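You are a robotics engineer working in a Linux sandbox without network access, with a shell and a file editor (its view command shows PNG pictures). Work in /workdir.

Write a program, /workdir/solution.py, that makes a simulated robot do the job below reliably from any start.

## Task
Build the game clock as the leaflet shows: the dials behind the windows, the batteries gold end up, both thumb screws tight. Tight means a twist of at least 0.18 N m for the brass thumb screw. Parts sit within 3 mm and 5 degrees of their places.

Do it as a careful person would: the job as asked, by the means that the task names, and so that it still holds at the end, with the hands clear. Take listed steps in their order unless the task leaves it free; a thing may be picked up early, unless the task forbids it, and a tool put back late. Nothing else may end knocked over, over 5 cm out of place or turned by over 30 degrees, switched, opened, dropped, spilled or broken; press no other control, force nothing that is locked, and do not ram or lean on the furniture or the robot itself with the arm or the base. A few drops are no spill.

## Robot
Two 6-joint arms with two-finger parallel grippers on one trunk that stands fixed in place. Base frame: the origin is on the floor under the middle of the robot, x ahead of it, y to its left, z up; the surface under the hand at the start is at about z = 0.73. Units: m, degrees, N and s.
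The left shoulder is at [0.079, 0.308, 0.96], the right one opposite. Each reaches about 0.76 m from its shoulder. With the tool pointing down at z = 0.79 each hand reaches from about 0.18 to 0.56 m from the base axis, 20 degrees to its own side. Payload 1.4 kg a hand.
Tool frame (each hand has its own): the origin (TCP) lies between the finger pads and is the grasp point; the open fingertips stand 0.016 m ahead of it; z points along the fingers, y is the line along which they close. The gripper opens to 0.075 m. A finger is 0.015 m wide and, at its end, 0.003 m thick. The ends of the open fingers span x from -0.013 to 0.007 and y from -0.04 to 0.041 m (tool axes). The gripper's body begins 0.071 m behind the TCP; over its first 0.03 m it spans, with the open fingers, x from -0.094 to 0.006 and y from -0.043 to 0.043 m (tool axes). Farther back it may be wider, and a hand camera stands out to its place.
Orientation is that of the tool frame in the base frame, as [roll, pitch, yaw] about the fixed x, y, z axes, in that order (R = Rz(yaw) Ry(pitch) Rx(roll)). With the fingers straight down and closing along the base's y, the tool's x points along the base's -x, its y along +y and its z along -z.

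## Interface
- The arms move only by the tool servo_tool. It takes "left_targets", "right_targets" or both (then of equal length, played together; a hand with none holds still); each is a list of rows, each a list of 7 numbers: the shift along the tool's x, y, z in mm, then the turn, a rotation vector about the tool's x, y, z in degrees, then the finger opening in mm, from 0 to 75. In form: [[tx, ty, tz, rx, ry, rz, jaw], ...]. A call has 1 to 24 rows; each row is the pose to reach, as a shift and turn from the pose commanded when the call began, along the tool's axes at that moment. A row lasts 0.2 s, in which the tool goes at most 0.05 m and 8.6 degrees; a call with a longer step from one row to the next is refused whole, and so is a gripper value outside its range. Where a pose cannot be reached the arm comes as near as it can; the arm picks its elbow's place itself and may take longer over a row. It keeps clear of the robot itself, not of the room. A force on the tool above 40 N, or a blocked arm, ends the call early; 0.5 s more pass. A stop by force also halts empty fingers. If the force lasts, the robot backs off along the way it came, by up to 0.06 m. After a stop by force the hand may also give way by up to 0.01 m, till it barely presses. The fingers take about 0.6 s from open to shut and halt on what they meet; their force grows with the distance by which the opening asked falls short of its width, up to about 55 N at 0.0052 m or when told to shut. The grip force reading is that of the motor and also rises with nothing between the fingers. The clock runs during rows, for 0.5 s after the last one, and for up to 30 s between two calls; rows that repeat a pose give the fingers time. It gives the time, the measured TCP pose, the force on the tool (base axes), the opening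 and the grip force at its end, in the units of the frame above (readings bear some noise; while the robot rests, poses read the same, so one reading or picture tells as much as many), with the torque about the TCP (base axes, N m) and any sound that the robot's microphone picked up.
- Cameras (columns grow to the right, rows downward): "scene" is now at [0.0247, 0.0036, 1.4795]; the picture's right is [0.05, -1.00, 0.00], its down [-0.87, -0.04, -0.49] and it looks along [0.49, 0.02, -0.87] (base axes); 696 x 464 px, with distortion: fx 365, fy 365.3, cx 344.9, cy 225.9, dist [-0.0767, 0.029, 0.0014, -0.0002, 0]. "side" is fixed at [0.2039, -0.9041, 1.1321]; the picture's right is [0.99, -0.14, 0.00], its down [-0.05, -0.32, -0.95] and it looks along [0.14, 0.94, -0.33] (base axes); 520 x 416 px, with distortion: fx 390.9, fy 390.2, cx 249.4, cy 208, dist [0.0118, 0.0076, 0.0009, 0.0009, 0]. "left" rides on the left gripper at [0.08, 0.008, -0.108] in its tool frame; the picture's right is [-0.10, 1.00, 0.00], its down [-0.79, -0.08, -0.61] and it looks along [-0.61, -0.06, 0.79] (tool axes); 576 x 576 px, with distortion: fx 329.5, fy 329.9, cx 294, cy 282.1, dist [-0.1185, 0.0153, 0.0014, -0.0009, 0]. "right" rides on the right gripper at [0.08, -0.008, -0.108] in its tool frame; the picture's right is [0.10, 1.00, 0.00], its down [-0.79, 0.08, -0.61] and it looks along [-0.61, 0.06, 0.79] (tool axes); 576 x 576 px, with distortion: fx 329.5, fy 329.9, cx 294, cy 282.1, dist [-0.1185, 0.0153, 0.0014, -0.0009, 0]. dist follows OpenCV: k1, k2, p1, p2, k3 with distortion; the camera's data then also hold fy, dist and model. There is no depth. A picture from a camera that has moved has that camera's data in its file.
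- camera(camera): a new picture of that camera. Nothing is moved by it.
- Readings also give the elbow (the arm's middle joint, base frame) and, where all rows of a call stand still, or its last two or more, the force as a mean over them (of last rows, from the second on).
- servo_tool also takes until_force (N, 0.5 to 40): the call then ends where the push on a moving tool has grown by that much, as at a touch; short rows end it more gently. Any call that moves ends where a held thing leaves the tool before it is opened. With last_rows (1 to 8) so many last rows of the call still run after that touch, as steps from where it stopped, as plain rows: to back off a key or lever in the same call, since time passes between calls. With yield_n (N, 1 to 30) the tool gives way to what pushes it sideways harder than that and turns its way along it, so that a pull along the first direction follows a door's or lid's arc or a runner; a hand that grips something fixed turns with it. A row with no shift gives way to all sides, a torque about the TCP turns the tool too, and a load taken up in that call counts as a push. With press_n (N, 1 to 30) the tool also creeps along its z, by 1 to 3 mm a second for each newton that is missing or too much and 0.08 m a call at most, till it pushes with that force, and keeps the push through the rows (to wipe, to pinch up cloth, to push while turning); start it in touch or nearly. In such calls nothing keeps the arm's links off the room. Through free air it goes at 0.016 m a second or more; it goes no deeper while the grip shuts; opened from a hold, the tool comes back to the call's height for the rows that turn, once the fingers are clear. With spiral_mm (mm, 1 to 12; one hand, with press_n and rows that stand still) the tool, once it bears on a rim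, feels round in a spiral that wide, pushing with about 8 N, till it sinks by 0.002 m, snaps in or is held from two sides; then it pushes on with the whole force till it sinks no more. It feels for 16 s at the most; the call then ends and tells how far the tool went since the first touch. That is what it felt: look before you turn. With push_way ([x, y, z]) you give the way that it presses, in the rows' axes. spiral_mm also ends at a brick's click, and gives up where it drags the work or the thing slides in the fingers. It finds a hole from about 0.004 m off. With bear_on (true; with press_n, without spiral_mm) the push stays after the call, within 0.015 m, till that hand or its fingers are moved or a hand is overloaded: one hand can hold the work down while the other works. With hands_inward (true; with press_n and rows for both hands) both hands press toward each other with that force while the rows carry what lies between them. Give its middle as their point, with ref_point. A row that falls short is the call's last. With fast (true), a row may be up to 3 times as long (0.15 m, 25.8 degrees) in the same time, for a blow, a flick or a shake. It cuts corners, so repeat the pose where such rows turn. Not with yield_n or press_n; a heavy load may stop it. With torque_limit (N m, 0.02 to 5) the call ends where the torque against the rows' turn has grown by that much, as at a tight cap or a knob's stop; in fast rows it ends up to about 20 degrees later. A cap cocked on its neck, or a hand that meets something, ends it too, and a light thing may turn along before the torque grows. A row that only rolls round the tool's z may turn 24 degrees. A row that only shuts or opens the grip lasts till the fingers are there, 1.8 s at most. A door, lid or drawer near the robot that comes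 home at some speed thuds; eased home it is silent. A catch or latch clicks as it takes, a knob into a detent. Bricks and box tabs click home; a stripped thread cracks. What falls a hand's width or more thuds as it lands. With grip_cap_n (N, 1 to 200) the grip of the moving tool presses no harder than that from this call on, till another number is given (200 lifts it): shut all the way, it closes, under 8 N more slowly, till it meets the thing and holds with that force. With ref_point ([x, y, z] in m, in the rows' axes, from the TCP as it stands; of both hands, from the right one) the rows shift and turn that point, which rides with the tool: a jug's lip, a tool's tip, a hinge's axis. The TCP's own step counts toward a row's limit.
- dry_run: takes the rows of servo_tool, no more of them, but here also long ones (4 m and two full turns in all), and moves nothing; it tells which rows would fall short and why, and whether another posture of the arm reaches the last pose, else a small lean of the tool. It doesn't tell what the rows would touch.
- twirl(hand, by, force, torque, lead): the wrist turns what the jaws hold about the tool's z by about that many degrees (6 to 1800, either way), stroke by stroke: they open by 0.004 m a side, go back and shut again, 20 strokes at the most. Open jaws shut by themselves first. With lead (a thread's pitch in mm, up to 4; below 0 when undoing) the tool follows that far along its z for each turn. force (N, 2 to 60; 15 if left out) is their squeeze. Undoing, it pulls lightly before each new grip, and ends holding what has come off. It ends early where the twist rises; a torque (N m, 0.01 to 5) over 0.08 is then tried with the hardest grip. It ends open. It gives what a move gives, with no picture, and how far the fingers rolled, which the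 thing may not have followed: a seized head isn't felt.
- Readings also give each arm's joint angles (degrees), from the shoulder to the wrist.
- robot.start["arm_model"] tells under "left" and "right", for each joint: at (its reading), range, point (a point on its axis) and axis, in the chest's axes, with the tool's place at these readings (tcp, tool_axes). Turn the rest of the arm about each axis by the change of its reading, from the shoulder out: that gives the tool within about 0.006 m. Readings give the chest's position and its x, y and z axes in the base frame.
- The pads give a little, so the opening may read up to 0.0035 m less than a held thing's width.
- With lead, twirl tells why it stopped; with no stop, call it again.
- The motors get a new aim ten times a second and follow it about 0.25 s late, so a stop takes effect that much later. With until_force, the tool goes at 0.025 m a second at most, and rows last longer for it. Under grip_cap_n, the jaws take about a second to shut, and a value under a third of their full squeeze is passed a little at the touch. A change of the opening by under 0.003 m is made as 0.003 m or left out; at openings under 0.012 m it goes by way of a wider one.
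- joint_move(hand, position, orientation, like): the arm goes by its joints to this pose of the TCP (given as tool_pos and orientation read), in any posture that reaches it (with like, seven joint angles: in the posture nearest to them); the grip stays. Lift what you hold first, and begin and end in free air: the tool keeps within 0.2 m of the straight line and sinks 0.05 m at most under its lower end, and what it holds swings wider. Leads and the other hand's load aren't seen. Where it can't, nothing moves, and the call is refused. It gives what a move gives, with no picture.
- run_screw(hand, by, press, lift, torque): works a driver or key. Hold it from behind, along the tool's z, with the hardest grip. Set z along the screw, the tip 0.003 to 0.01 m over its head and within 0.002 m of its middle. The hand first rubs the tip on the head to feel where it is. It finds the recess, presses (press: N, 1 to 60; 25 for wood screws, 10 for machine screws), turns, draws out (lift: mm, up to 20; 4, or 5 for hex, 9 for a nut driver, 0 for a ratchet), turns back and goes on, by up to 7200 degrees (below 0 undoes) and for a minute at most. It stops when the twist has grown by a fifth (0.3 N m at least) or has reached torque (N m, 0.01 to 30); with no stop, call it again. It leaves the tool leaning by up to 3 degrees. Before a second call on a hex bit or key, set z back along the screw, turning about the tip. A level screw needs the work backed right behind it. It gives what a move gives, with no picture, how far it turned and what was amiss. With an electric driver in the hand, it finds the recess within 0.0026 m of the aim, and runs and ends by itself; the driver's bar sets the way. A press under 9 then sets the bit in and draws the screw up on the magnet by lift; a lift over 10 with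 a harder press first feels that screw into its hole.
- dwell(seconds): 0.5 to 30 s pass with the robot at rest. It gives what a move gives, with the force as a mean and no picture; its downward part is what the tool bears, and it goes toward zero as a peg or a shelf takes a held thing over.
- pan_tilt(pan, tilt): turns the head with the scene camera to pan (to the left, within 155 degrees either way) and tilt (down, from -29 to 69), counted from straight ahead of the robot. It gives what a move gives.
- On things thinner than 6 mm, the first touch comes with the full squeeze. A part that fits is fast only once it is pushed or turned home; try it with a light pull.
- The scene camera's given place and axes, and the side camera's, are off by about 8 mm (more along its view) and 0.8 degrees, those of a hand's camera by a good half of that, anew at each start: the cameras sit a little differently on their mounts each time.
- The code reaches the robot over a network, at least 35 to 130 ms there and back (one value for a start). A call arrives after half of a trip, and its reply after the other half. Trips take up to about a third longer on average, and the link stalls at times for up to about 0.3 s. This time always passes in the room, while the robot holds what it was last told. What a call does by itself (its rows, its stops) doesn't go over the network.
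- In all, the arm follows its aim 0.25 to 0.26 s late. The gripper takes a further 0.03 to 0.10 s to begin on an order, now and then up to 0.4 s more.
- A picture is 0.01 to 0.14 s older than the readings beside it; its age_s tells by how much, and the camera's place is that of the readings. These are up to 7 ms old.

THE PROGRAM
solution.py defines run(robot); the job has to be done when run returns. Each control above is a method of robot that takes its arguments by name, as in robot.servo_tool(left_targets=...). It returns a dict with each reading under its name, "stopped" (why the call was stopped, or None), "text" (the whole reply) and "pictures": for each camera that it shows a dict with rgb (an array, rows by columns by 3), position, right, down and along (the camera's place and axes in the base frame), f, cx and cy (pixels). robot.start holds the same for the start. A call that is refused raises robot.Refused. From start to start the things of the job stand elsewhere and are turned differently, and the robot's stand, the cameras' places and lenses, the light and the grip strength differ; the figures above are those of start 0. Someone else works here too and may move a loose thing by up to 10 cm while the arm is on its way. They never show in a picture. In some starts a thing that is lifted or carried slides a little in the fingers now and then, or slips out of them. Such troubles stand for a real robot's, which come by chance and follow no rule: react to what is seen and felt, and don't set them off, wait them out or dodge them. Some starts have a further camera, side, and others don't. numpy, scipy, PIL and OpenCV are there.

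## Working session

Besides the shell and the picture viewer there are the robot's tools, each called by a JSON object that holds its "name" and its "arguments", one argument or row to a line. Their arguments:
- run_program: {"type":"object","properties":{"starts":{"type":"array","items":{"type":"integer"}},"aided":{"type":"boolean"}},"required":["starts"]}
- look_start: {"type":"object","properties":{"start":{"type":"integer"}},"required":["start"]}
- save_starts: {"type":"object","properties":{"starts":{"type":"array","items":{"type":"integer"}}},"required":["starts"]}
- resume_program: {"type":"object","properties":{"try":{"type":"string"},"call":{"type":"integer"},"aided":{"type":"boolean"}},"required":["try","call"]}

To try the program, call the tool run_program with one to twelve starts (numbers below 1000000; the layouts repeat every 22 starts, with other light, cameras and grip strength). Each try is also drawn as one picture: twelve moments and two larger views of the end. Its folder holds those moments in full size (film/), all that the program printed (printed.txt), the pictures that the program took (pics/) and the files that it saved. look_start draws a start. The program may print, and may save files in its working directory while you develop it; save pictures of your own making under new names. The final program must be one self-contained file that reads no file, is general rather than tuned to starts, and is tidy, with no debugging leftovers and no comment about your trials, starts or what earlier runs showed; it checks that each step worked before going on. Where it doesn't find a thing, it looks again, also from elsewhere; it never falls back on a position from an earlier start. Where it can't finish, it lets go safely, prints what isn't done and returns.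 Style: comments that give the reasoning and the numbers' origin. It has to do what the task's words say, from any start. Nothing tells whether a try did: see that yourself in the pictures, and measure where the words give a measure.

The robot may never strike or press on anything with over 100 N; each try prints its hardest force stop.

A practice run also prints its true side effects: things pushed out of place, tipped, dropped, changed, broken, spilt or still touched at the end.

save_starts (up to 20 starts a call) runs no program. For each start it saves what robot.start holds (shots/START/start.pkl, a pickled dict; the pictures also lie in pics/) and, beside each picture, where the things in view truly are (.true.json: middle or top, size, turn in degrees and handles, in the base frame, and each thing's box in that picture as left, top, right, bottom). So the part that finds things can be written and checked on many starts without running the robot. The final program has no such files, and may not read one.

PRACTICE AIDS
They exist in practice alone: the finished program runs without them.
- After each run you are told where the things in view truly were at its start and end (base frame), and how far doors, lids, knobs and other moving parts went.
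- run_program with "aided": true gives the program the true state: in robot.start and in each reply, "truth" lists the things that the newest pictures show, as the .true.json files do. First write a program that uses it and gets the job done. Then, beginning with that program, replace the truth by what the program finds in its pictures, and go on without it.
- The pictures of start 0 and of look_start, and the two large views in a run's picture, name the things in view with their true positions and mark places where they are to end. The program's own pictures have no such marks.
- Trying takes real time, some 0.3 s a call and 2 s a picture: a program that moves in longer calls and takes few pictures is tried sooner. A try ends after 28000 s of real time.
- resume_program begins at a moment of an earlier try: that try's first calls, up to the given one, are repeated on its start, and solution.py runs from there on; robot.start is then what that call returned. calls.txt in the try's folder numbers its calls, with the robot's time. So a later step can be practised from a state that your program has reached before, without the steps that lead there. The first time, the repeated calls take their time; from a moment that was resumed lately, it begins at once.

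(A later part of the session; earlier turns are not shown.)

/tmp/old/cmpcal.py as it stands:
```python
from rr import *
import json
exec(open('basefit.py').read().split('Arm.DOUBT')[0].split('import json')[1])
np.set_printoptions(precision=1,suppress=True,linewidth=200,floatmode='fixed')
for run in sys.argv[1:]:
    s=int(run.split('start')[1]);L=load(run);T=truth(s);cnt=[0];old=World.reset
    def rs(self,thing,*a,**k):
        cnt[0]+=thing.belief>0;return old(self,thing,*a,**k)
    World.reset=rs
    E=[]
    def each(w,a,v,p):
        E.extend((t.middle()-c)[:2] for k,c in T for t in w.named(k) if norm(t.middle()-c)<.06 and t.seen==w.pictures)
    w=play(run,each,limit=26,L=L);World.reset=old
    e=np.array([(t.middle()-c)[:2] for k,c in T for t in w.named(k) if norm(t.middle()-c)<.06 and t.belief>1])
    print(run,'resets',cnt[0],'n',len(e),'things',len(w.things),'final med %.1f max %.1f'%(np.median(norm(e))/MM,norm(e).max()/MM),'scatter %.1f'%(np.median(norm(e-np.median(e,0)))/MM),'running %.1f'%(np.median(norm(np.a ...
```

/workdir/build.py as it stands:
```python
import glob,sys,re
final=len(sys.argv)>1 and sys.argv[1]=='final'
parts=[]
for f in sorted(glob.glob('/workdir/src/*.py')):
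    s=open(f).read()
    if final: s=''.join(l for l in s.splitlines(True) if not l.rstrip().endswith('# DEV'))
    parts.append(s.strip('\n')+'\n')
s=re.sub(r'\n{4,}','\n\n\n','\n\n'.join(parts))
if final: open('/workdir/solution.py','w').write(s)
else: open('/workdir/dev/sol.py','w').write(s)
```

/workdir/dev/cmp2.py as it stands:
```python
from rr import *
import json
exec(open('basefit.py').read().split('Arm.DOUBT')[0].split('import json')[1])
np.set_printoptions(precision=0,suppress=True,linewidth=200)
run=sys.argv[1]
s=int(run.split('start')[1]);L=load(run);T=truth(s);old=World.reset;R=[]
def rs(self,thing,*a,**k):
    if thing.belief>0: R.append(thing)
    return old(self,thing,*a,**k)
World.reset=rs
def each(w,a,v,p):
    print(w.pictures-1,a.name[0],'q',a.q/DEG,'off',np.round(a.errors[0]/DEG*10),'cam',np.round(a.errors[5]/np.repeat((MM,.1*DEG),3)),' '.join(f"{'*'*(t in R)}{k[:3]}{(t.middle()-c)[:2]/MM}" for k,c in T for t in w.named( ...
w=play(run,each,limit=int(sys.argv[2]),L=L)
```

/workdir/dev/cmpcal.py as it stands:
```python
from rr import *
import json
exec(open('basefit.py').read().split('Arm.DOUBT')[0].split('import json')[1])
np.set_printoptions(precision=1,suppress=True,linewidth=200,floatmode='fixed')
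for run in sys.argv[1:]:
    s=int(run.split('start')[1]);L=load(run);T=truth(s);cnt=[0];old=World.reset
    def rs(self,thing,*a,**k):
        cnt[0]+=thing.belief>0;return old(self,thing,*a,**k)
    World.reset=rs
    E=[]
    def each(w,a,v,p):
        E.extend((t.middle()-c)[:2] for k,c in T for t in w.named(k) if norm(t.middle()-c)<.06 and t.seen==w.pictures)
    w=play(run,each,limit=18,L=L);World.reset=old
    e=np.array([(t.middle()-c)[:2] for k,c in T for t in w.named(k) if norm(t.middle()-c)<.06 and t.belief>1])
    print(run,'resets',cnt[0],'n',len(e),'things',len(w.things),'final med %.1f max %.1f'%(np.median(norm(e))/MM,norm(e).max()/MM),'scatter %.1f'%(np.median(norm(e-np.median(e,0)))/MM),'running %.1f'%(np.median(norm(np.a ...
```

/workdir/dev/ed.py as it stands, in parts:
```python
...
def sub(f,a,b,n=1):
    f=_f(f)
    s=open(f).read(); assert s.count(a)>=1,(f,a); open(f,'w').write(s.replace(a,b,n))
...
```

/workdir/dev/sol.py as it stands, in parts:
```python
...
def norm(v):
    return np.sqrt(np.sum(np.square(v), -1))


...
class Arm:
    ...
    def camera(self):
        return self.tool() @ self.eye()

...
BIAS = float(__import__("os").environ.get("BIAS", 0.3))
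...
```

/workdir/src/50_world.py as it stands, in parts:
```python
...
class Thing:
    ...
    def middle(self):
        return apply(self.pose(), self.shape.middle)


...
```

```bash
cd /workdir && ls && wc -l src/*.py && grep -n "BIAS\|bias" src/*.py
```

```text
build.py
dev
pics
runs
shots
solution.py
src
start0
v
    36 src/00_head.py
    75 src/10_geometry.py
    56 src/20_kinematics.py
   138 src/30_shapes.py
   115 src/35_parts.py
   344 src/40_vision.py
   131 src/45_arm.py
   457 src/50_world.py
    52 src/55_ground.py
   304 src/60_motion.py
   102 src/65_looking.py
   111 src/70_grips.py
   315 src/75_planning.py
   324 src/80_handling.py
   351 src/85_job.py
  2911 total
src/50_world.py:45:BIAS = float(__import__("os").environ.get("BIAS", 0.3))
src/50_world.py:240:        bias = BIAS * norm(way) / arm.lens.f[0] * np.r_[1, 1, norm(way) / thing.shape.radius, [1 / thing.shape.radius] * 3]
src/50_world.py:241:        noise = self.doubt(thing, np.diag(bias ** 2), pose(swing(Z, way), thing.middle()))
src/80_handling.py:58:        bias = np.zeros(6)
src/80_handling.py:60:            hand.glide(self.grip() @ nudge(bias), 3 * MM, free=False)
src/80_handling.py:66:            bias[:3] -= 0.6 * np.clip(miss[:3], -3 * MM, 3 * MM)
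src/80_handling.py:210:        hand, level, stalls, bias = self.hand, seat.mouth, 0, np.zeros(3)
src/80_handling.py:215:            start = aim(level + 4 * MM, wander + bias) if stalls else self.arm.tool()
src/80_handling.py:216:            way.append(hand.straight(start, aim(max(level - reach, drop - 3 * MM), wander + bias), 2.5 * MM))
src/80_handling.py:227:                bias[:2] += wander[:2]
src/80_handling.py:229:            bias[:2] -= 0.4 * np.clip(now[:2] - wander[:2], -3 * MM, 3 * MM)
```

```bash
cd /workdir && cat src/50_world.py
```

```text
# ---------------------------------------------------------------------------------- world

class Thing:
    """A part or a holder. Its pose counts from its parent: the base, an arm's tool or a thing."""

    def __init__(self, kind, slot, local):
        self.kind, self.shape, self.slots = kind, SHAPES[kind], slice(slot, slot + 6)
        self.local, self.parent = local, None
        self.belief = 0  # grows with each sighting, falls when it is missed in plain view
        self.facing = 0  # evidence that it is not turned end for end
        self.seen = -1  # the number of the last picture that showed it
        self.hidden = False  # the last picture could not tell
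        self.play = None  # how it may have slid in the fingers or stuck above its seat (covariance)
        self.failures = []  # poses of the tool in which it could not be gripped

    def pose(self):
        if self.parent is None:
            return self.local
        return (self.parent.tool() if isinstance(self.parent, Arm) else self.parent.pose()) @ self.local

    def place(self, parent, T):
        self.parent, self.local, self.play = parent, np.eye(4), None
        self.local = inv(self.pose()) @ T

    def root(self):
        """The arm that carries it, by itself or on something else; None if it stands."""
        return self.parent.root() if isinstance(self.parent, Thing) else self.parent

    def middle(self):
        return apply(self.pose(), self.shape.middle)


class Fit:
    """A shape fitted to a picture, with its pose in the camera; see View.align and View.check."""

    def __init__(self, *results):
        self.motion, self.matrix, self.vector, self.support, self.marks = results[:5]
        self.agree, self.spill, self.share = results[5:]
        self.pose, self.score, self.end_on = None, None, False


# Scores of fits run up to 1: one that needs no second thought, one that will do for a new
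# thing, and one that will do for a thing where it was expected.
SURE, FRESH, GOOD = 0.8, 0.72, 0.62
BIAS = float(__import__("os").environ.get("BIAS", 0.3))
UNIQUE = ("case", "closed case", "top", "pane holder")


class World:
    """All that is known: a Kalman filter over the arms' errors and the things' poses."""
    ROOM = 40  # things, with some to spare for false ones

    def __init__(self, start):
        self.arms = [Arm("left", 0, start), Arm("right", 36, start)]
        self.things, self.pictures = [], 0
        self.case = None  # the one that is built on, once that is settled
        self.sought = set(SHAPES) - {"closed case"}  # the kinds that may lie on the table
        self.astray = set()  # the kinds that are missed, and may have fallen anywhere
        self.excused = []  # things that were just missed in a picture, but then found in their place
        self.P = block_diag(*[arm.prior()[1] for arm in self.arms], np.zeros((6 * self.ROOM,) * 2))
        self.ground, self.rng = Ground(self.arms), np.random.default_rng(0)

    # -- the filter

    def sway(self, owner, camera=False):
        """The motion of a tool, a camera or a thing, in base axes, for each error."""
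        M = np.zeros((6, len(self.P)))
        if isinstance(owner, Arm):
            M[:, owner.slots] = owner.sway(camera)
        elif owner is not None:
            M = self.sway(owner.parent)
            M[:, owner.slots] += adjoint(owner.pose())
        return M

    def update(self, H, matrix, vector, noise=0):
        """Takes in information (matrix, vector) on the motion H @ errors, plus some noise."""
        PH = self.P @ H.T
        gain = PH @ np.linalg.inv(np.eye(len(H)) + matrix @ (H @ PH + noise))
        change = gain @ vector
        self.P -= gain @ matrix @ PH.T
        self.P = (self.P + self.P.T) / 2
        for arm in self.arms:
            arm.errors += change[arm.slots].reshape(6, 6)
        for thing in self.things:
            thing.local = thing.local @ nudge(change[thing.slots])

    def moved(self, arm, travel):
        """Forgets an arm's drift after so much joint travel; it holds for about 30 degrees."""
        keep = np.exp(-travel / (30 * DEG))
        drift = np.arange(18, 24) + arm.slots.start
        arm.errors[3] *= keep
        self.P[drift] *= keep
        self.P[:, drift] *= keep
        self.P[drift, drift] += (1 - keep ** 2) * Arm.DOUBT[18:24] ** 2

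    def doubt(self, thing, covariance, frame=None):
        """A covariance of motions in this frame, or about a thing's middle, in the thing's axes."""
        A = adjoint(inv(thing.pose()) @ (pose(p=thing.middle()) if frame is None else frame))
        return A @ covariance @ A.T

    def unsettle(self, thing, covariance, frame=None):
        self.P[thing.slots, thing.slots] += self.doubt(thing, covariance, frame)

    def attach(self, thing, parent):
        """Gives a thing a new parent where it is, and carries the errors over."""
        T = thing.pose()
        H = adjoint(inv(T)) @ (self.sway(thing) - self.sway(parent))
        self.P[thing.slots] = H @ self.P
        self.P[:, thing.slots] = self.P @ H.T
        thing.place(parent, T)

    def reset(self, thing, T, covariance, parent=None, frame=None):
        """Starts a thing's estimate anew at pose T."""
        thing.place(parent, T)
        self.P[thing.slots] = self.P[:, thing.slots] = 0
        self.unsettle(thing, covariance, frame)

    def add(self, kind, T, covariance, parent=None):
        used = {thing.slots.start for thing in self.things}
        thing = Thing(kind, min(set(range(72, len(self.P), 6)) - used), T)
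        self.things.append(thing)
        self.reset(thing, T, covariance, parent)
        return thing

    def forget(self, thing):
        for child in self.children(thing):
            self.forget(child)
        self.things.remove(thing)

    def children(self, parent):
        return [thing for thing in self.things if thing.parent is parent]

    def named(self, *kinds):
        return sorted((t for t in self.things if t.kind in kinds), key=lambda t: -t.belief)

    def obstacles(self, *without):
        """(shape, pose) of everything that is not in a hand."""
        return [(t.shape, t.pose()) for t in self.things if t.root() not in without + tuple(self.arms)
                and t not in without and t.parent not in without]

    # -- pictures

    def scene(self, arm, without=None):
        """What can hide something from an arm's camera, in that camera's axes."""
        back = inv(arm.camera())
        return [(t.shape, back @ t.pose()) for t in self.things if t is not without and t.kind != "pane"]

    def other_arm(self, arm):
        """The pixels that the other arm covers in this arm's picture."""
        other = next(a for a in self.arms if a is not arm)
        frames = other.frames()
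        centres, radii = arm_spheres(frames)
        seen = apply(inv(arm.camera()), np.vstack([apply(frames[-1], hand_points(other.width)), centres]))
        mask, pixels = np.zeros(arm.lens.size[::-1], np.uint8), arm.lens.project(seen)
        sizes = (np.r_[HAND_RADII, radii] + 3 * MM) * arm.lens.f[0] / np.maximum(seen[:, 2], 0.02)
        for pixel, size in zip(pixels[seen[:, 2] > 0.02], sizes[seen[:, 2] > 0.02]):
            cv2.circle(mask, pixel.round().astype(int).tolist(), int(size) + 1, 1, -1)
        return mask > 0

    def gauge(self, arm, view):
        """Finds the camera's place on its mount from the fingertips, when table is behind them."""
        T = inv(arm.eye())
        if sum(abs(width - arm.width) < 0.02 for width in arm.gauged) >= 2 or self.children(arm):
            return
        pixels = arm.lens.project(apply(T, arm.finger_marks(T)[0]))
        behind = lookup(view.colours, pixels[:, None] + grid((-20, 0, 20), (-25, -10)))
        if np.mean(behind == COLOURS.index("table")) < 0.65 or \
                np.mean(np.isin(behind, (COLOURS.index("table"), COLOURS.index("dark")))) < 0.97:
            return
        H = adjoint(inv(arm.tool())) @ (self.sway(arm) - self.sway(arm, True))
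        found = view.align(arm.finger_marks, T, H @ self.P @ H.T + spread(0.05, 0.02), self.rng)
        if found and found[3] > 0.8:
            # Blur makes the thin tips look thicker, so their distance is not taken from this.
            along = np.r_[0.03 * unit(FINGER[0, 0] * Z - arm.eye()[:3, 3]), 0, 0, 0]
            self.update(H, *found[1:3], np.outer(along, along))
            arm.gauged.append(arm.width)

    def trial(self, arm, view, shape, T, prior, others, certain=False):
        """Fits a shape near pose T (base frame) to a picture. None if the picture can't tell.

        Unless it is certain what the thing is, more of its colour beside it speaks against it.
        If it is certain, a close view of a corner is as good as a far view of most of it.
        """
        T = inv(arm.camera()) @ T
        found = view.align(lambda at: view.marks(shape, at, others), T, prior, self.rng)
        if found is None:
            return None
        fit = Fit(*found, *view.check(shape, T @ nudge(found[0]), others))
        fit.pose = T @ nudge(fit.motion)
        if (rim := shape.end_rim(inv(fit.pose)[:3, 3])) is not None:
            # A rim by itself tells in which direction it lies (to 0.7 px), and no more.
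            way = rim - inv(fit.pose)[:3, 3]
            H = adjoint(inv(pose(swing(Z, way), rim)))[:2] * arm.lens.f[0] / (0.7 * norm(way))
            fit.matrix, fit.vector, fit.end_on = H.T @ H, H.T @ H @ fit.motion, True
        fit.share = max(fit.share, min(fit.marks / 200, 0.7) * (certain and shape.radius > 0.1))
        fit.score = fit.support - 2 * max(fit.spill - 0.02, 0) * (not certain) - max(0.55 - fit.agree, 0)
        fit.score -= max(fit.motion @ np.linalg.solve(prior, fit.motion) - 20, 0) / 40
        here, there = self.stems(arm, view, shape, arm.camera() @ fit.pose)
        fit.dev = here, there  # DEV
        fit.score += 0.15 * here - 0.4 * max(there - here, 0)
        return fit

    def stems(self, arm, view, shape, T):
        """How plainly a lying part's stem shows where it should, and on the head's other side."""
        if not level_stem(shape, T):
            return 0, 0
        return [view.stem(shape, inv(arm.camera()) @ way) for way in (T, end_for_end(shape, T))]

    def relation(self, arm, thing):
        """The motion of a thing against an arm's camera, in its own axes, for each error."""
        return adjoint(inv(thing.pose())) @ (self.sway(thing) - self.sway(arm, True))

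    def sight(self, arm, view, thing, extra=0):
        H = self.relation(arm, thing)
        fit = self.trial(arm, view, thing.shape, thing.pose(), H @ self.P @ H.T + spread(0.05, 0.02) + extra,
                         self.scene(arm, thing), thing.parent is not None or thing is self.case or thing.belief > 2)
        self.note(arm, view, thing.kind, fit, "old")  # DEV
        return fit

    def second_sight(self, arm, view, thing):
        """Seeks a thing that fits badly farther off, as far as its play goes."""
        fit = self.sight(arm, view, thing)
        if fit and fit.score <= SURE and thing.play is not None:
            wider = self.sight(arm, view, thing, thing.play)
            if wider and wider.share > 0.3 and wider.score > max(fit.score + 0.1, GOOD):
                self.P[thing.slots, thing.slots] += thing.play
                return wider
        return fit

    def accept(self, arm, thing, fit):
        """Takes in a fit's edges, unless they contradict what has been learnt since it began."""
        H, now = self.relation(arm, thing), gap(thing.pose(), arm.camera() @ fit.pose)
        vector = fit.vector + fit.matrix @ (now - fit.motion)
        prior = H @ self.P @ H.T + spread(0.05, 0.02)
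        motion = np.linalg.solve(fit.matrix + np.linalg.inv(prior), vector)
        if motion @ np.linalg.solve(prior, motion) + (motion - now) @ fit.matrix @ (motion - now) > 40:
            return False
        # All edges of a thing may be off alike, by 0.3 px; that tells on a small, far one.
        way = thing.middle() - arm.camera()[:3, 3]
        bias = BIAS * norm(way) / arm.lens.f[0] * np.r_[1, 1, norm(way) / thing.shape.radius, [1 / thing.shape.radius] * 3]
        noise = self.doubt(thing, np.diag(bias ** 2), pose(swing(Z, way), thing.middle()))
        self.update(H, fit.matrix, vector, noise * (thing.parent is None))
        thing.seen, thing.belief = self.pictures, min(thing.belief + 1, 4)
        return True

    def turn_over(self, arm, view, case):
        """The case fits its outline either way round; its windows and wells tell which is right."""
        others = self.scene(arm, case)
        for sign, turned in ((1, np.eye(4)), (-1, HALF_TURN)):
            T = inv(arm.camera()) @ case.pose() @ turned
            points, across, step, plain = view.marks(case.shape, T, others)
            x, y, z = points.T / MM
            # The windows' rims, and the wells and the edge of the block that they are in.
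            own = (y < -36.5) | (np.abs(z - 74) < 0.5) & (y > 5) & (y < 28) & (np.abs(x) > 12)
            if own.any():
                pixels, normals, _ = view.slopes(T, points[own], across[own])
                strength = view.crossings(pixels, normals, step[own], plain[own], 1.5)[1].max(1)
                case.facing += sign * np.sum(strength - 0.25) / 20
        if case.facing < 0:
            case.facing *= -1
            self.flip(case)

    def slacks(self, kind, T, view, blob):
        """The doubts about a new thing's pose, each with its handicap. It lies flat on the
        table, or else it leans or stands on another thing that it touches."""
        tilt = 2 if kind == "screw" else 0.3 if kind in ROUND else 0.1
        yield 0, spread((30, 30, 0.15 + tilt / 5), (tilt, tilt, 10))
        points = apply(T, SHAPES[kind].body)
        beside = lookup(view.labels, blob[::len(blob) // 300 + 1, None] + grid((-4, 4), (-4, 4)))
        if kind in PINCHES and kind != "case" and (np.mean(beside == COLOURS.index("pine")) > 0.03 or any(
                t.shape.distance(apply(inv(t.pose()), points)).min() < 3 * MM
                for t in self.children(None) if t.kind != kind and t.shape.radius > 0.04)):
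            yield 0.12, spread((30, 30, 6), (12, 12, 10))

    def unexplained(self, arm, view, margin=3):
        """A picture's labels without the things that are known to be there."""
        labels = view.labels.copy()
        for thing in self.things:
            if thing.kind != "pane" and (thing.seen == self.pictures or thing.root() or thing.hidden):
                labels[view.outline(thing.shape, inv(arm.camera()) @ thing.pose(), margin)] = UNSEEN
        return labels

    def blobs(self, arm, labels, colour, level=0.03):
        """The pixels of each patch of a colour that has a part's size at this level above the table."""
        mask = cv2.morphologyEx((labels == COLOURS.index(colour)).astype(np.uint8), cv2.MORPH_OPEN, np.ones((2, 2)))
        count, blobs, boxes, _ = cv2.connectedComponentsWithStats(mask)
        for i in 1 + np.argsort(-boxes[1:count, 4])[:10]:
            left, top, width, height, area = boxes[i]
            window = np.s_[max(top - 6, 0):top + height + 6, max(left - 6, 0):left + width + 6]
            inside = (blobs[window] == i).astype(np.uint8)
            rim = labels[window][cv2.dilate(inside, np.ones((11, 11))) > cv2.dilate(inside, np.ones((5, 5)))]
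            # Pictures of the parts on the leaflet have white all round; a tab has its movement.
            ground = np.isin(rim, [COLOURS.index(c) for c in ("table", "dark")[:1 + (colour == "red")]])
            blob = np.argwhere(inside)[:, ::-1] + (window[1].start, window[0].start)
            way = arm.camera()[:3, :3] @ arm.lens.rays(blob.mean(0))[0]
            depth = (TABLE + level - arm.camera()[2, 3]) / min(way[2], -1e-3)
            size = area * (depth / arm.lens.f[0] / MM) ** 2
            if area >= 14 and ground.mean() > 0.12 and depth * norm(way) < 0.75 and \
                    SIZES[colour][0] < size < SIZES[colour][1]:
                yield blob

    def discover(self, arm, view, colour, doubtful):
        """Tries the kinds that this colour stands for on each blob that nothing explains.

        doubtful: the fits of known things that were only fair; a new guess has to beat them.
        """
        kinds = [kind for kind in SIGNS[colour] if kind in self.sought]
        labels = self.unexplained(arm, view)
        for blob in self.blobs(arm, labels, colour) if kinds else ():
            if np.mean(lookup(labels, blob) == UNSEEN) > 0.5:
                continue
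            # The usual way of lying comes first, unless another fits clearly better.
            guesses = sorted(((score * (0.85 if n else 1), T, kind, n)
                              for kind in kinds for n, rest in enumerate(RESTING[kind])
                              for score, T in view.guess(kind, rest, colour, blob, labels, arm.camera(), self.rng)),
                             key=lambda guess: -guess[0])
            best = None
            for score, T, kind, lie in guesses[:4]:
                if score < max(0.3 * len(blob), 0.7 * guesses[0][0]):
                    break
                shape = SHAPES[kind]
                if np.diff(self.stems(arm, view, shape, T)) > 0.5:
                    T = end_for_end(shape, T)
                rivals = [t for t in self.children(None) if t.seen < self.pictures and t.kind in SIGNS[colour]
                          and norm(t.middle() - apply(T, shape.middle)) < 0.025 + 0.3 * shape.radius
                          and (t is not self.case or t.kind == kind)]
                others = [(t.shape, inv(arm.camera()) @ t.pose()) for t in self.things
                          if t.kind != "pane" and t not in rivals and t.parent not in rivals]
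                for handicap, slack in self.slacks(kind, T, view, blob):
                    fit = self.trial(arm, view, shape, T, self.pinned(arm, shape, T, slack), others)
                    self.note(arm, view, kind, fit, f"new{lie} {handicap}")  # DEV
                    if fit and fit.share > (0.75 if colour == "pine" else 0.4) and \
                            not self.collides(shape, arm.camera() @ fit.pose):
                        fit.score -= handicap + 0.08 * (lie > 0) + 0.3 * max(0.9 - fit.share, 0)
                        fit.score -= 0.2 * (fit.end_on and bool(rivals))
                        if best is None or fit.score > best[0].score:
                            best = fit, kind, T, slack, rivals
            if best and best[0].score > max([FRESH] + [doubtful[t].score + 0.05 for t in best[4] if t in doubtful]):
                thing = self.admit(arm, *best)
                labels[view.outline(thing.shape, inv(arm.camera()) @ thing.pose(), 3)] = UNSEEN

    def discover_stray(self, arm, view, kind):
        """Seeks a fallen part in any pose, on or against anything: wherever its colours show
        in the picture, but not in a drawing of all that is known."""
        shape, scene, camera = SHAPES[kind], self.scene(arm), arm.camera()
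        ticks = [np.arange(1, n, 3) for n in arm.lens.size[::-1]]
        rays = arm.lens.rays(grid(*ticks)[:, ::-1])
        depth, drawn, _ = cast(scene, rays)
        depth = np.minimum(depth, (camera[2, 3] - TABLE) / np.maximum(-rays @ camera[2, :3], 1e-3))
        depth, drawn = (a.reshape(len(ticks[0]), -1).repeat(3, 0).repeat(3, 1) for a in (depth, drawn))
        own = np.flatnonzero(AGREE[np.unique(shape.tint)].max(0) > 0.5)
        labels = np.where((drawn > 0) & ~np.isin(view.labels, [*own, UNSEEN]), np.uint8(0), view.labels)
        for label in own:
            expected = (AGREE[drawn, label] > 0.5) | ~AGREE.any(1)[drawn]
            labels[(labels == label) & (cv2.dilate(expected.astype(np.uint8), np.ones((9, 9))) > 0)] = UNSEEN
        colour, slack = next(c for c in SIGNS if kind in SIGNS[c]), spread(4, 12)
        for blob in list(self.blobs(arm, labels, colour, 0.07))[:3]:
            fits = []
            poses = camera @ view.tumble(kind, colour, blob, labels, depth, self.rng)
            for T in poses[self.ground.at(self.ground.inside, apply(poses, shape.middle)) >= 0]:
                fit = self.trial(arm, view, shape, T, self.pinned(arm, shape, T, slack), scene)
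                self.note(arm, view, kind, fit, "stray")  # DEV
                if fit and fit.share > 0.6 and fit.score > FRESH and not fit.end_on and \
                        not self.collides(shape, camera @ fit.pose):
                    fits.append((fit, kind, T, slack, []))
            if fits:
                self.admit(arm, *max(fits, key=lambda found: found[0].score))
                return

    def pinned(self, arm, shape, T, slack):
        """The doubt about a guess, in its own axes: its blob fixes it across the line of sight."""
        middle, slots = apply(T, shape.middle), np.s_[arm.slots, arm.slots]
        A, H = adjoint(inv(T) @ pose(p=middle)), adjoint(inv(T)) @ arm.sway(True)
        sideways = adjoint(inv(pose(swing(Z, middle - arm.camera()[:3, 3]), middle)) @ T)[:2]
        sideways /= 2 * MM + 0.04 * shape.radius
        return np.linalg.inv(np.linalg.inv(A @ slack @ A.T + H @ self.P[slots] @ H.T) + sideways.T @ sideways)

    def collides(self, shape, T):
        inner = apply(T, shape.skin - shape.normal * 3 * MM)
        return any(np.mean(t.shape.distance(apply(inv(t.pose()), inner)) < 0) > 0.15
                   for t in self.things if t.seen == self.pictures)

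    def admit(self, arm, fit, kind, T, slack, rivals):
        """Takes in a new sighting. If that kind is missed near by, it is the same thing, moved."""
        gone = [t for t in self.children(None) if t.seen < self.pictures and t.kind == kind and
                (kind in UNIQUE or not t.hidden) and norm(t.middle() - apply(T, SHAPES[kind].middle)) < 0.13]
        thing = next((t for t in rivals + gone if t.kind == kind), None)
        if thing is None:
            if len(self.things) > self.ROOM - 3:
                self.forget(min(self.children(None), key=lambda t: t.belief))
            thing = self.add(kind, T, slack)
            if kind == "pane holder" and "pane" in self.sought:
                # The pane stands 15 mm deep in the slot, which leaves it a little play.
                self.add("pane", shifted(T, 5 * MM * Z), spread((0.6, 0.6, 0.1), (0.8, 0.8, 0.2)), thing)
        else:
            backward = T[:3, 0] @ thing.pose()[:3, 0] < 0
            self.reset(thing, T, slack)
        self.accept(arm, thing, fit)
        if thing in rivals + gone and backward and kind in UNIQUE:
            self.flip(thing)
        for rival in rivals:
            if rival is not thing:
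                self.forget(rival)
        return thing

    def flip(self, thing):
        """Turns a thing's estimate end for end."""
        A = adjoint(HALF_TURN)
        thing.local = thing.local @ HALF_TURN
        self.P[thing.slots] = A @ self.P[thing.slots]
        self.P[:, thing.slots] = self.P[:, thing.slots] @ A.T

    def digest(self, arm, picture):
        """Takes in a picture of an arm's camera, made where the arm now stands."""
        self.pictures += 1
        view = View(picture, arm.lens)
        self.gauge(arm, view)
        view.hide(arm.mask(arm.width, 3 if arm.gauged else 18) | self.other_arm(arm))
        if self.case and not self.case.root():
            # The work on the case pushes it about.
            self.case.play = self.doubt(self.case, spread((6, 6, 0), (0, 0, 3)))
        # What shows whole and plainly fixes the camera first; the rest is then sought closely.
        doubtful = {}
        for first in (True, False):
            for thing in sorted(self.things, key=lambda t: (t.kind == "pane", -t.shape.radius)):
                if thing.seen < self.pictures and (first or thing in doubtful):
                    fit = self.sight(arm, view, thing) if first else self.second_sight(arm, view, thing)
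                    thing.hidden = fit is None or fit.share < 0.5
                    if fit:
                        # The case is not left in doubt, as the parts in it are sought from it.
                        plain = fit.share > (0.75 if first else 0.15) and fit.score > SURE
                        plain |= not first and thing is self.case and fit.share > 0.4 and fit.score > GOOD
                        if not (plain and self.accept(arm, thing, fit)):
                            doubtful[thing] = fit
        for colour in SIGNS:
            self.discover(arm, view, colour, doubtful)
        for kind in sorted(self.astray & self.sought):
            self.discover_stray(arm, view, kind)
        for thing, fit in doubtful.items():
            if thing in self.things and thing.seen < self.pictures:
                if fit.share > 0.4 and fit.score > GOOD:
                    self.accept(arm, thing, fit)
                elif fit.share > 0.6 and fit.agree < 0.2 and fit.support < 0.65 and thing not in self.excused and (
                        not isinstance(thing.parent, Thing) or thing.parent.seen == self.pictures):
                    thing.belief = max(thing.belief - 2, 0)
        for thing in self.named("case"):
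            if thing.seen == self.pictures and not self.children(thing):
                self.turn_over(arm, view, thing)
        for thing in self.children(None):
            if thing.belief <= 0 and thing is not self.case:
                self.forget(thing)
        self.ground.record(self.unexplained(arm, view, 5), arm.lens, arm.camera(),
                           [t for t in self.children(None) if t.seen == self.pictures])
        return view

    def note(self, *a):  # DEV
        pass  # DEV
```

```bash
cd /workdir/dev && cat ed.py cc.sh && python - <<'E'
from ed import *
sub('50','''BIAS = float(__import__("os").environ.get("BIAS", 0.3))\n''','')
sub('50','''        # All edges of a thing may be off alike, by 0.3 px; that tells on a small, far one.
        way = thing.middle() - arm.camera()[:3, 3]
        bias = BIAS * norm(way) / arm.lens.f[0] * np.r_[1, 1, norm(way) / thing.shape.radius, [1 / thing.shape.radius] * 3]
''','''        # All edges of a thing may be off alike, by half a pixel; that tells on a small, far one.
        way, radius = thing.middle() - arm.camera()[:3, 3], thing.shape.radius
        bias = 0.5 * norm(way) / arm.lens.f[0] * np.r_[1, 1, norm(way) / radius, [1 / radius] * 3]
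''')
E
cd .. && python build.py && cd dev && timeout 500 python cmp2.py 035_start3 18
```

```text
import glob
def _f(f): return glob.glob('/workdir/src/'+f+'*')[0] if '/' not in f else f
def sub(f,a,b,n=1):
    f=_f(f)
    s=open(f).read(); assert s.count(a)>=1,(f,a); open(f,'w').write(s.replace(a,b,n))
def between(f,a,b,new):
    """replaces from a up to (not including) b; b=None: to the end"""
    f=_f(f)
    s=open(f).read(); i=s.index(a); j=s.index(b,i+1) if b else len(s); open(f,'w').write(s[:i]+new+s[j:])
R=$(ls ../runs | grep -E "^036|^035"); A=$(echo "$R" | awk 'NR%2'); B=$(echo "$R" | awk 'NR%2==0')
(python cmpcal.py $A > /tmp/b1.txt 2>&1 & python cmpcal.py $B > /tmp/b2.txt 2>&1; wait); cat /tmp/b1.txt /tmp/b2.txt | sort | awk '{r+=$3;m+=$10;s+=$14;u+=$16;n+=$5; if($3>6||$10>4||$14>1.3) print} END{print "resets",r,"n",n,"med",m/NR,"scatter",s/NR,"running",u/NR}'
0 l q [-1. -5. 11. -7. -1.  1.] off [ -0.   0.   1.  37. -13.   1.] cam [ 0.  1. -2.  0. -0. -0.] bat[-9 -3] bla[-7 -2] bat[-4 -2] whi[-0 -7] top[-2 -1] hol[  3 -21] roc[-5 -4]
1 r q [ 50.  29. -23.  -6.  -0. -50.] off [-1. -1.  2. 37. 22. 23.] cam [-4.  1.  7.  0.  1.  0.] *bla[ -6 -22] *bat[ -8 -19] *whi[-10 -13] hol[-12 -15] *roc[ -7 -15]
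2 l q [ 24.  40. -34. -16.   4.   0.] off [ -0.   1.   1.  42.  -9. -13.] cam [ 1.  2. -0. -1. -1. -0.] 
3 l q [ -7.   6.  18. -34.  -7.  47.] off [ -0.   1.   3.  40. -10. -12.] cam [ 1.  2. -0. -1. -1. -0.] cas[-4 -4] mov[-6 -1] *bla[-5 -2] *bat[-5 -2] top[-7 -4] *roc[-6 -2]
4 l q [-36.  28.  -5. -40. -30.  97.] off [ -0.  -0.   3.  38.  -9. -12.] cam [ 1.  2. -1. -1. -1. -0.] mov[-0 -5]
5 l q [ 11.  14.  28. -62.  47. -82.] off [ -0.   0.   1.  38. -12. -11.] cam [ 0.  2. -0. -2.  0.  2.] bat[-5 -3] hol[-4 -2]
6 r q [ 49.  52. -27. -62. -46. 102.] off [-1. -2.  3. 39. 19. 32.] cam [-5.  4. 10. -1.  1.  0.] 
7 r q [ 54.  26.  -8. -41. -22.  84.] off [-0. -3.  5. 19. 11. 34.] cam [-3.  6.  8.  5. -5. -6.] cas[-2  0] top[-2 -1] *hol[-1 -1]
8 r q [  8. -14.  30. -20. -10. -23.] off [-0. -1.  7. 14. 12. 36.] cam [-3.  5.  7.  3. -5. -5.] mov[ 0 -4] top[-2 -1] hol[-1 -2]
9 r q [-34.  15.   5. -46.   3.  30.] off [-0. -1.  7. 14. 12. 36.] cam [-3.  5.  7.  3. -5. -5.] 
10 l q [-71.  45. -33. -43.  17. -88.] off [ -1.   0.   0.  37. -10.  -7.] cam [ 0.  1.  1. -2.  1.  2.] mov[ 1 -4] hol[-1 -2]
11 l q [-17.  41. -13. -36.  42. -94.] off [-1.  0.  1. 36. -9. -5.] cam [ 1.  2.  2. -1. -1.  2.] cas[-1  1] bla[-2 -0]
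12 l q [ -74.   24.   -4.  -76.   21. -107.] off [-1.  0.  1. 36. -9. -5.] cam [ 1.  2.  2. -1. -1.  2.] mov[ 1 -4]
13 l q [ -57.   49.  -23.  -63.   43. -104.] off [-1.  0.  1. 36. -9. -5.] cam [ 1.  2.  2. -0. -0.  2.] top[-1 -1]
14 r q [-41.  16.   9. -43.   9. -91.] off [-0. -2.  6. 15. 11. 35.] cam [-3.  5.  7.  2. -4. -5.] 
15 r q [-41.  16.   9. -42.   9. -91.] off [-0. -2.  6. 15. 11. 35.] cam [-3.  5.  7.  2. -4. -5.] 
16 r q [ -9.  18.  -1. -40. -11. -74.] off [-0. -2.  6. 15. 11. 35.] cam [-3.  5.  7.  2. -4. -5.] 
17 r q [-12.  29. -30. -14. -19. -53.] off [-0. -2.  6. 15. 11. 35.] cam [-3.  5.  7.  2. -4. -5.] 
```

```bash
cd /workdir && cat src/85_job.py
```

```text
# ------------------------------------------------------------------------------------ job

class Builder:
    """Goes through the leaflet, one move at a time, and picks itself up when one goes wrong."""
    PATIENCE = 12  # moves, good or bad, that one step of the leaflet may take

    def __init__(self, robot):
        self.world = World(robot.start)
        self.hands = [Hand(robot, self.world, arm) for arm in self.world.arms]
        self.scout, self.planner = Scout(self.world, self.hands), Planner(self.world, self.hands)
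        self.seats = self.planner.seats
        self.active = self.hands[0]  # the hand that moved last
        self.site = None  # where the case is to go, and the parts that are in the way there
        self.placed = False  # the case stands where it can be worked on
        self.shoves = 4  # how often a part may still be shoved before its turn
        self.closed = 0  # the number of seats that are shut in, the top's included

    def use(self, hand):
        """Gives the table to one hand."""
        self.active = next(other for other in self.hands if other is not hand)
        self.active.park()
        self.active = hand
        return hand

    def todo(self):
        return [seat for seat in self.seats[self.closed:] if seat.thing is None]

    def loose(self):
        seated = [seat.thing for seat in self.seats]
        return [t for t in self.world.things if t.kind in PINCHES and t.kind != "case" and t not in seated]

    # -- finding things

    def missing(self, seats):
        """The kinds of which fewer have been seen twice than these seats need."""
        kinds = [seat.kind for seat in seats]
        known = [t.kind for t in self.loose() if (t.parent if t.kind == "pane" and not t.root() else t).belief > 1]
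        cases = [self.world.case] if self.world.case else self.world.named("case")
        return {kind for kind in kinds if known.count(kind) < kinds.count(kind)} | \
            (set() if any(case.belief > 1 for case in cases) else {"case"})

    def survey(self):
        """Looks over the table with both hands in turn, until all parts are known and a further
        picture would add less than about 250 square cm."""
        for hand in self.hands:
            hand.grip(0)
            hand.look()
        gains = [np.inf]
        for turns in range(10):
            hand = self.use(self.hands[turns % 2])
            gains += [self.scout.sweep(hand) for _ in range(4)]
            if turns and not self.missing(self.seats) and max(gains[-5], gains[-1]) < 45:
                break

    def nearest_hand(self, point):
        return min(self.hands, key=lambda hand: norm(hand.arm.base[:3, 3] - point)
                   - 0.1 * (hand is self.active) + (hand.held() is not None))

    def inspect(self, thing, **options):
        """Looks at a thing from elsewhere, with the hand that is nearer. Tells if it showed."""
        return self.scout.inspect(self.use(self.nearest_hand(thing.middle())), thing, **options)

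    def seek(self, seats):
        """Looks for what these seats lack: again at all that was seen but once, and over the
        table, beginning where it has been forgotten. Tells whether all is found."""
        world, checked, sweeps = self.world, [], 0
        while (missing := self.missing(seats)) and sweeps < 18:
            world.astray = missing - {"case", "pane"}
            glimpsed = [t for t in world.children(None)
                        if t.belief == 1 and t.kind.removesuffix(" holder") in missing and t not in checked]
            if glimpsed and len(checked) < 8:
                checked.append(glimpsed[0])
                self.inspect(glimpsed[0])
                continue
            # The hands take turns of three pictures. After one turn each, all is looked at anew.
            if sweeps == 6:
                self.scout.covered[:], self.scout.lure = 0, 1.0
            self.scout.sweep(self.use(self.hands[self.hands.index(self.active) - (sweeps % 3 == 0 < sweeps)]))
            sweeps += 1
        world.astray = set()
        return not missing

    def find(self, seats):
        if not self.seek(seats):
            raise Trouble("not found: " + ", ".join(self.missing(seats)))

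    def choose_case(self):
        """Settles which thing is the case, and makes sure which side its windows are on."""
        self.find([])
        case = self.world.named("case")[0]
        for _ in range(4):
            if case.facing < 3 and case in self.world.things:
                self.inspect(case)
        say("facing %.1f" % case.facing)  # DEV
        if case not in self.world.things or case.facing < 1:
            raise Trouble("the case's windows can't be made out")
        self.world.case = case

    # -- moving things

    def carry(self, thing, plan, seat=None):
        """Makes the next move of a plan (cost, Move). Tells whether that reached the goal."""
        cost, move = plan
        if not np.isfinite(cost):
            raise Trouble(f"there is no way to bring the {thing.kind} to its place", thing)
        say(thing.kind, move.hand.arm.name, "cost %.1f" % cost, move.end, "tilt %.0f/%.0f" % tuple(angle_between(np.array([move.start @ move.tool, move.goal @ move.tool])[:, :3, 2], -Z) / DEG), "skew %.0f" % (norm(gap(move.tool, move.approach)[3:]) / DEG), "t", move.hand.reply["time_s"])  # DEV
        self.use(move.hand)
        carry = Carry(self.world, move, thing)
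        if not thing.root():
            try:
                carry.pick()
            except Trouble:
                thing.failures.append(move.start @ move.approach)
                raise
        if seat and move.end is not None:
            try:
                carry.insert(seat)
            except Trouble:
                seat.failures.append(move)
                move.hand.balks += 1
                raise
        else:
            carry.put()
        self.world.excused = []
        return move.end is not None

    def set_down(self, thing):
        """Puts what a hand holds on the table, wherever there is room."""
        anywhere = np.zeros((1, 2, len(self.planner.grips[thing.kind].tool)))
        self.carry(thing, self.planner.plan(thing, thing.pose()[None], anywhere, aside=True))

    def shove(self, thing, gone=()):
        """Pushes a stuck part elsewhere, where it has to be found anew. Tells if there is a way."""
        if not (plan := self.planner.shove(thing, gone)):
            return False
        hand, start, end = plan
        say("shove", thing.kind, hand.arm.name, np.round(thing.middle() / MM), "by", np.round((end - start)[:3, 3] / MM), "tilt %.0f" % (angle_between(start[:3, 2], -Z) / DEG))  # DEV
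        before = thing.middle()
        self.use(hand).grip(0)
        hand.travel(hand.arm.angles(shifted(start, RISE * Z)))
        hand.look()
        if thing not in self.world.things or norm(thing.middle() - before) > 8 * MM:
            raise Trouble(f"the {thing.kind} is not where it was", thing)
        start, end = shifted(np.array([start, end]), thing.middle() - before)
        hand.glide(start, 3 * MM, free=False)
        self.world.forget(thing)
        self.scout.forget(end[:3, 3], 0.12)
        hand.glide(end, 3 * MM, free=False)
        hand.glide(shifted(end, 0.15 * (start - end)[:3, 3] + RISE * Z), free=False)
        hand.look()
        return True

    def choose_site(self):
        """The case mostly stands too far out for the hands to work in it. Parts that are stuck
        for good are freed first, while there is still room round them."""
        self.seek(self.todo())
        gone = [self.world.case] + self.loose()
        for thing in self.loose():
            if self.shoves and thing.belief > 1 and self.planner.stuck(thing, gone):
                self.shoves -= 1
                if self.shove(thing, gone):
                    return
        self.site = self.planner.site(self.world.case, self.todo(), self.loose())
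        self.placed = self.site is None
        say("site", self.site and (np.round(self.site[0][:2, 3], 3), round(np.arctan2(self.site[0][1, 0], self.site[0][0, 0]) / DEG), [t.kind for t in self.site[1]]), np.round(self.planner.dev, 1))  # DEV

    def move_case(self):
        """Makes one move toward that. After trouble, the site is chosen anew."""
        case, planner, (site, blockers) = self.world.case, self.planner, self.site
        self.site = None
        if blockers:
            thing = blockers[0]
            seat = next(seat for seat in self.seats if seat.kind == thing.kind)
            if thing in self.world.things:
                self.carry(thing, planner.plan(thing, *planner.puts(thing, seat, site), [(case.shape, site)], True))
            self.site = site, blockers[1:]
        else:
            self.placed = self.carry(case, planner.plan(case, *planner.picks(case, site)))
            self.site = None if self.placed else (site, [])

    def install(self, seat):
        """Makes one move toward filling a seat."""
        self.find([seat])
        things = [t for t in self.loose() if t.kind == seat.kind]
        things = [t for t in things if t.root()] or things
        for thing in things:
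            if not thing.root() and norm(seat.misfit(self.world.case, thing)[:3]) < 4 * MM:
                seat.thing = thing
                return self.confirm(seat)
        plans = [self.planner.topple(t) if t.kind == "rocker" and abs(t.pose()[2, 2]) < 0.5 else
                 self.planner.plan(t, *self.planner.puts(t, seat, self.world.case.pose())) for t in things]
        best = np.argmin([plan[0] + 3 * (t.belief < 2) for t, plan in zip(things, plans)])
        if not np.isfinite(plans[best][0]):
            if any(self.planner.stuck(thing) and self.shove(thing) for thing in things):
                return
            for thing in things:
                thing.failures.clear()
            # It may be the case's place that stands in the way.
            self.placed = self.closed > 0
        if self.carry(things[best], plans[best], seat):
            self.confirm(seat)

    def confirm(self, seat):
        """Looks whether a part sits in its seat; if not, it is a loose part again.

        The hand felt it go in, so it takes pictures from two sides to say otherwise; and two
        to outweigh one that does.
        """
        world, thing, against, good = self.world, seat.thing, 0, 0
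        for n in range(4):
            seat.fill(world, thing)
            if n:
                self.inspect(thing, distance=0.17)
            else:
                self.active.look()
            say("  seated", thing.seen == world.pictures, thing.hidden, thing.belief, seat.misfit(world.case, thing))  # DEV
            holds = seat.holds(world.case, thing)
            against, good = against + (not holds), good + (holds and thing.seen == world.pictures)
            if good > against or not against and (n or thing.hidden):
                break
            if against == 2:
                seat.thing = None
                world.attach(thing, None)
                world.sought.add(seat.kind)
                raise Trouble(f"the {thing.kind} is not in its seat", thing)
        thing.play, thing.belief = None, 4
        if all(other.kind != seat.kind for other in self.todo()):
            world.sought.discard(seat.kind)
            for spare in [t for t in self.loose() if t.kind == seat.kind]:
                world.forget(spare)
        if seat.kind == "top":
            self.close_case(seat)

    def close_case(self, seat):
        """From here on the case and its top are one thing, and nothing inside shows."""
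        world, case = self.world, self.world.case
        for thing in world.children(case):
            world.forget(thing)
        case.kind, case.shape = "closed case", SHAPES["closed case"]
        world.sought = world.sought - {"case"} | {"closed case"}
        self.closed = self.seats.index(seat) + 1

    def tighten(self, seat):
        hand, tool, poses = self.planner.stroke(seat.thing)
        say("twirl", hand.arm.name, "tilt %.0f" % (angle_between(tool[:3, 2], -Z) / DEG), "stroke", 15 * len(poses) - 15, "t", hand.reply["time_s"])  # DEV
        Twirl(self.world, seat, self.use(hand), tool, poses).run()

    # -- when something goes wrong

    def recover(self, suspect):
        """Backs off, and finds out where the suspected thing, or one that fell, is now."""
        world, hand = self.world, self.active
        world.excused, world.astray = [], set()
        if hand.lost_hold():
            suspect, hand.load = hand.held(), 0
            print(f"The {suspect.kind} was dropped.")
            self.scout.forget(suspect.middle(), 0.25)
            if suspect is world.case:
                world.reset(suspect, pose(suspect.pose()[:3, :3], (*suspect.pose()[:2, 3], TABLE)), spread(10, 3))
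                suspect.belief = 1
            else:
                world.forget(suspect)
        if not hand.held() and hand.arm.width > hand.jaw + 2 * MM:
            hand.grip(hand.arm.width + NARROW)
        if hand.arm.tool()[2, 3] < TABLE + 0.2:
            hand.rise(0.07)
        if suspect is not None and not suspect.root():
            self.scout.forget(suspect.middle(), 0.15)
            if suspect.kind == "pane" and suspect in world.things:
                suspect = suspect.parent
            before = suspect.pose()
            for _ in range(2):
                if suspect not in world.things or self.inspect(suspect):
                    if norm(gap(before, suspect.pose())[:3]) < 4 * MM:
                        world.excused = [suspect] + world.children(suspect)
                    break
            else:
                suspect.belief = min(suspect.belief, 1) - 1
                if suspect.parent is None and suspect is not world.case:
                    world.forget(suspect)

    # -- the whole job

    def next_step(self):
        """The name of the first step that is still to do, and a function that makes one move of it."""
        world = self.world
        if world.case is None:
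            return "finding the case", self.choose_case
        todo, held = self.todo(), self.active.held()
        # A part that will not go in may sit otherwise in the fingers than it seems to.
        if held and (not (self.placed and todo and held.kind == todo[0].kind)
                     or self.active.balks > 1 and held.kind != "pane"):
            return f"putting down the {held.kind}", lambda: self.set_down(held)
        if world.case.belief < 2:
            return "finding the case", lambda: self.find([])
        for seat in self.seats[self.closed:]:
            if seat.thing and seat.thing.belief <= 0 and not held and seat.twist < Twirl.NEEDED:
                return f"checking the {seat.kind}", lambda: self.confirm(seat)
        if not self.placed:
            return ("moving the case", self.move_case) if self.site else ("choosing its place", self.choose_site)
        if todo:
            return f"the {todo[0].kind} (part {self.seats.index(todo[0]) + 1})", lambda: self.install(todo[0])
        for seat in self.seats[-2:]:
            if seat.twist < Twirl.NEEDED:
                return f"tightening screw {self.seats.index(seat) - 8}", lambda: self.tighten(seat)
        return None, None

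    def build(self):
        tries = {}
        while (step := self.next_step())[0]:
            name, move = step
            tries[name] = tries.get(name, 0) + 1
            if tries[name] > self.PATIENCE:
                print(f"Giving up on {name}.")
                return
            self.mark(name)  # DEV
            self.attempt(move)

    def attempt(self, move):
        """Makes a move; after trouble it recovers, and from trouble in that as well."""
        for _ in range(3):
            try:
                return move()
            except (Trouble, ValueError, LookupError) as trouble:
                # Numbers that make no sense come from a wrong belief too; a fresh look mends both.
                print(f"Trouble: {trouble}.")
                if not isinstance(trouble, Trouble): __import__("traceback").print_exc(file=__import__("sys").stdout); print("CRASH")  # DEV
                move = lambda suspect=getattr(trouble, "thing", None): self.recover(suspect)

    def finish(self):
        """Puts down what is held, takes the hands clear and says how things stand."""
        for hand in self.hands:
            if hand.held():
                self.attempt(lambda: self.set_down(hand.held()))
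        for hand in sorted(self.hands, key=lambda hand: hand is not self.active):
            self.active = hand
            self.attempt(hand.park)
        undone = [f"the {seat.kind} is not in" for seat in self.todo()]
        undone += ["a screw is not tight" for seat in self.seats[-2:] if seat.thing and seat.twist < Twirl.NEEDED]
        twists = " and ".join(f"{seat.twist:.2f}" for seat in self.seats[-2:])
        print("Not done: " + "; ".join(undone) if undone else f"The clock is built; its screws took {twists} N m.")

    def mark(self, *a):  # DEV
        pass  # DEV


def run(robot):
    builder = Builder(robot)
    builder.attempt(builder.survey)
    builder.build()
    builder.finish()
```

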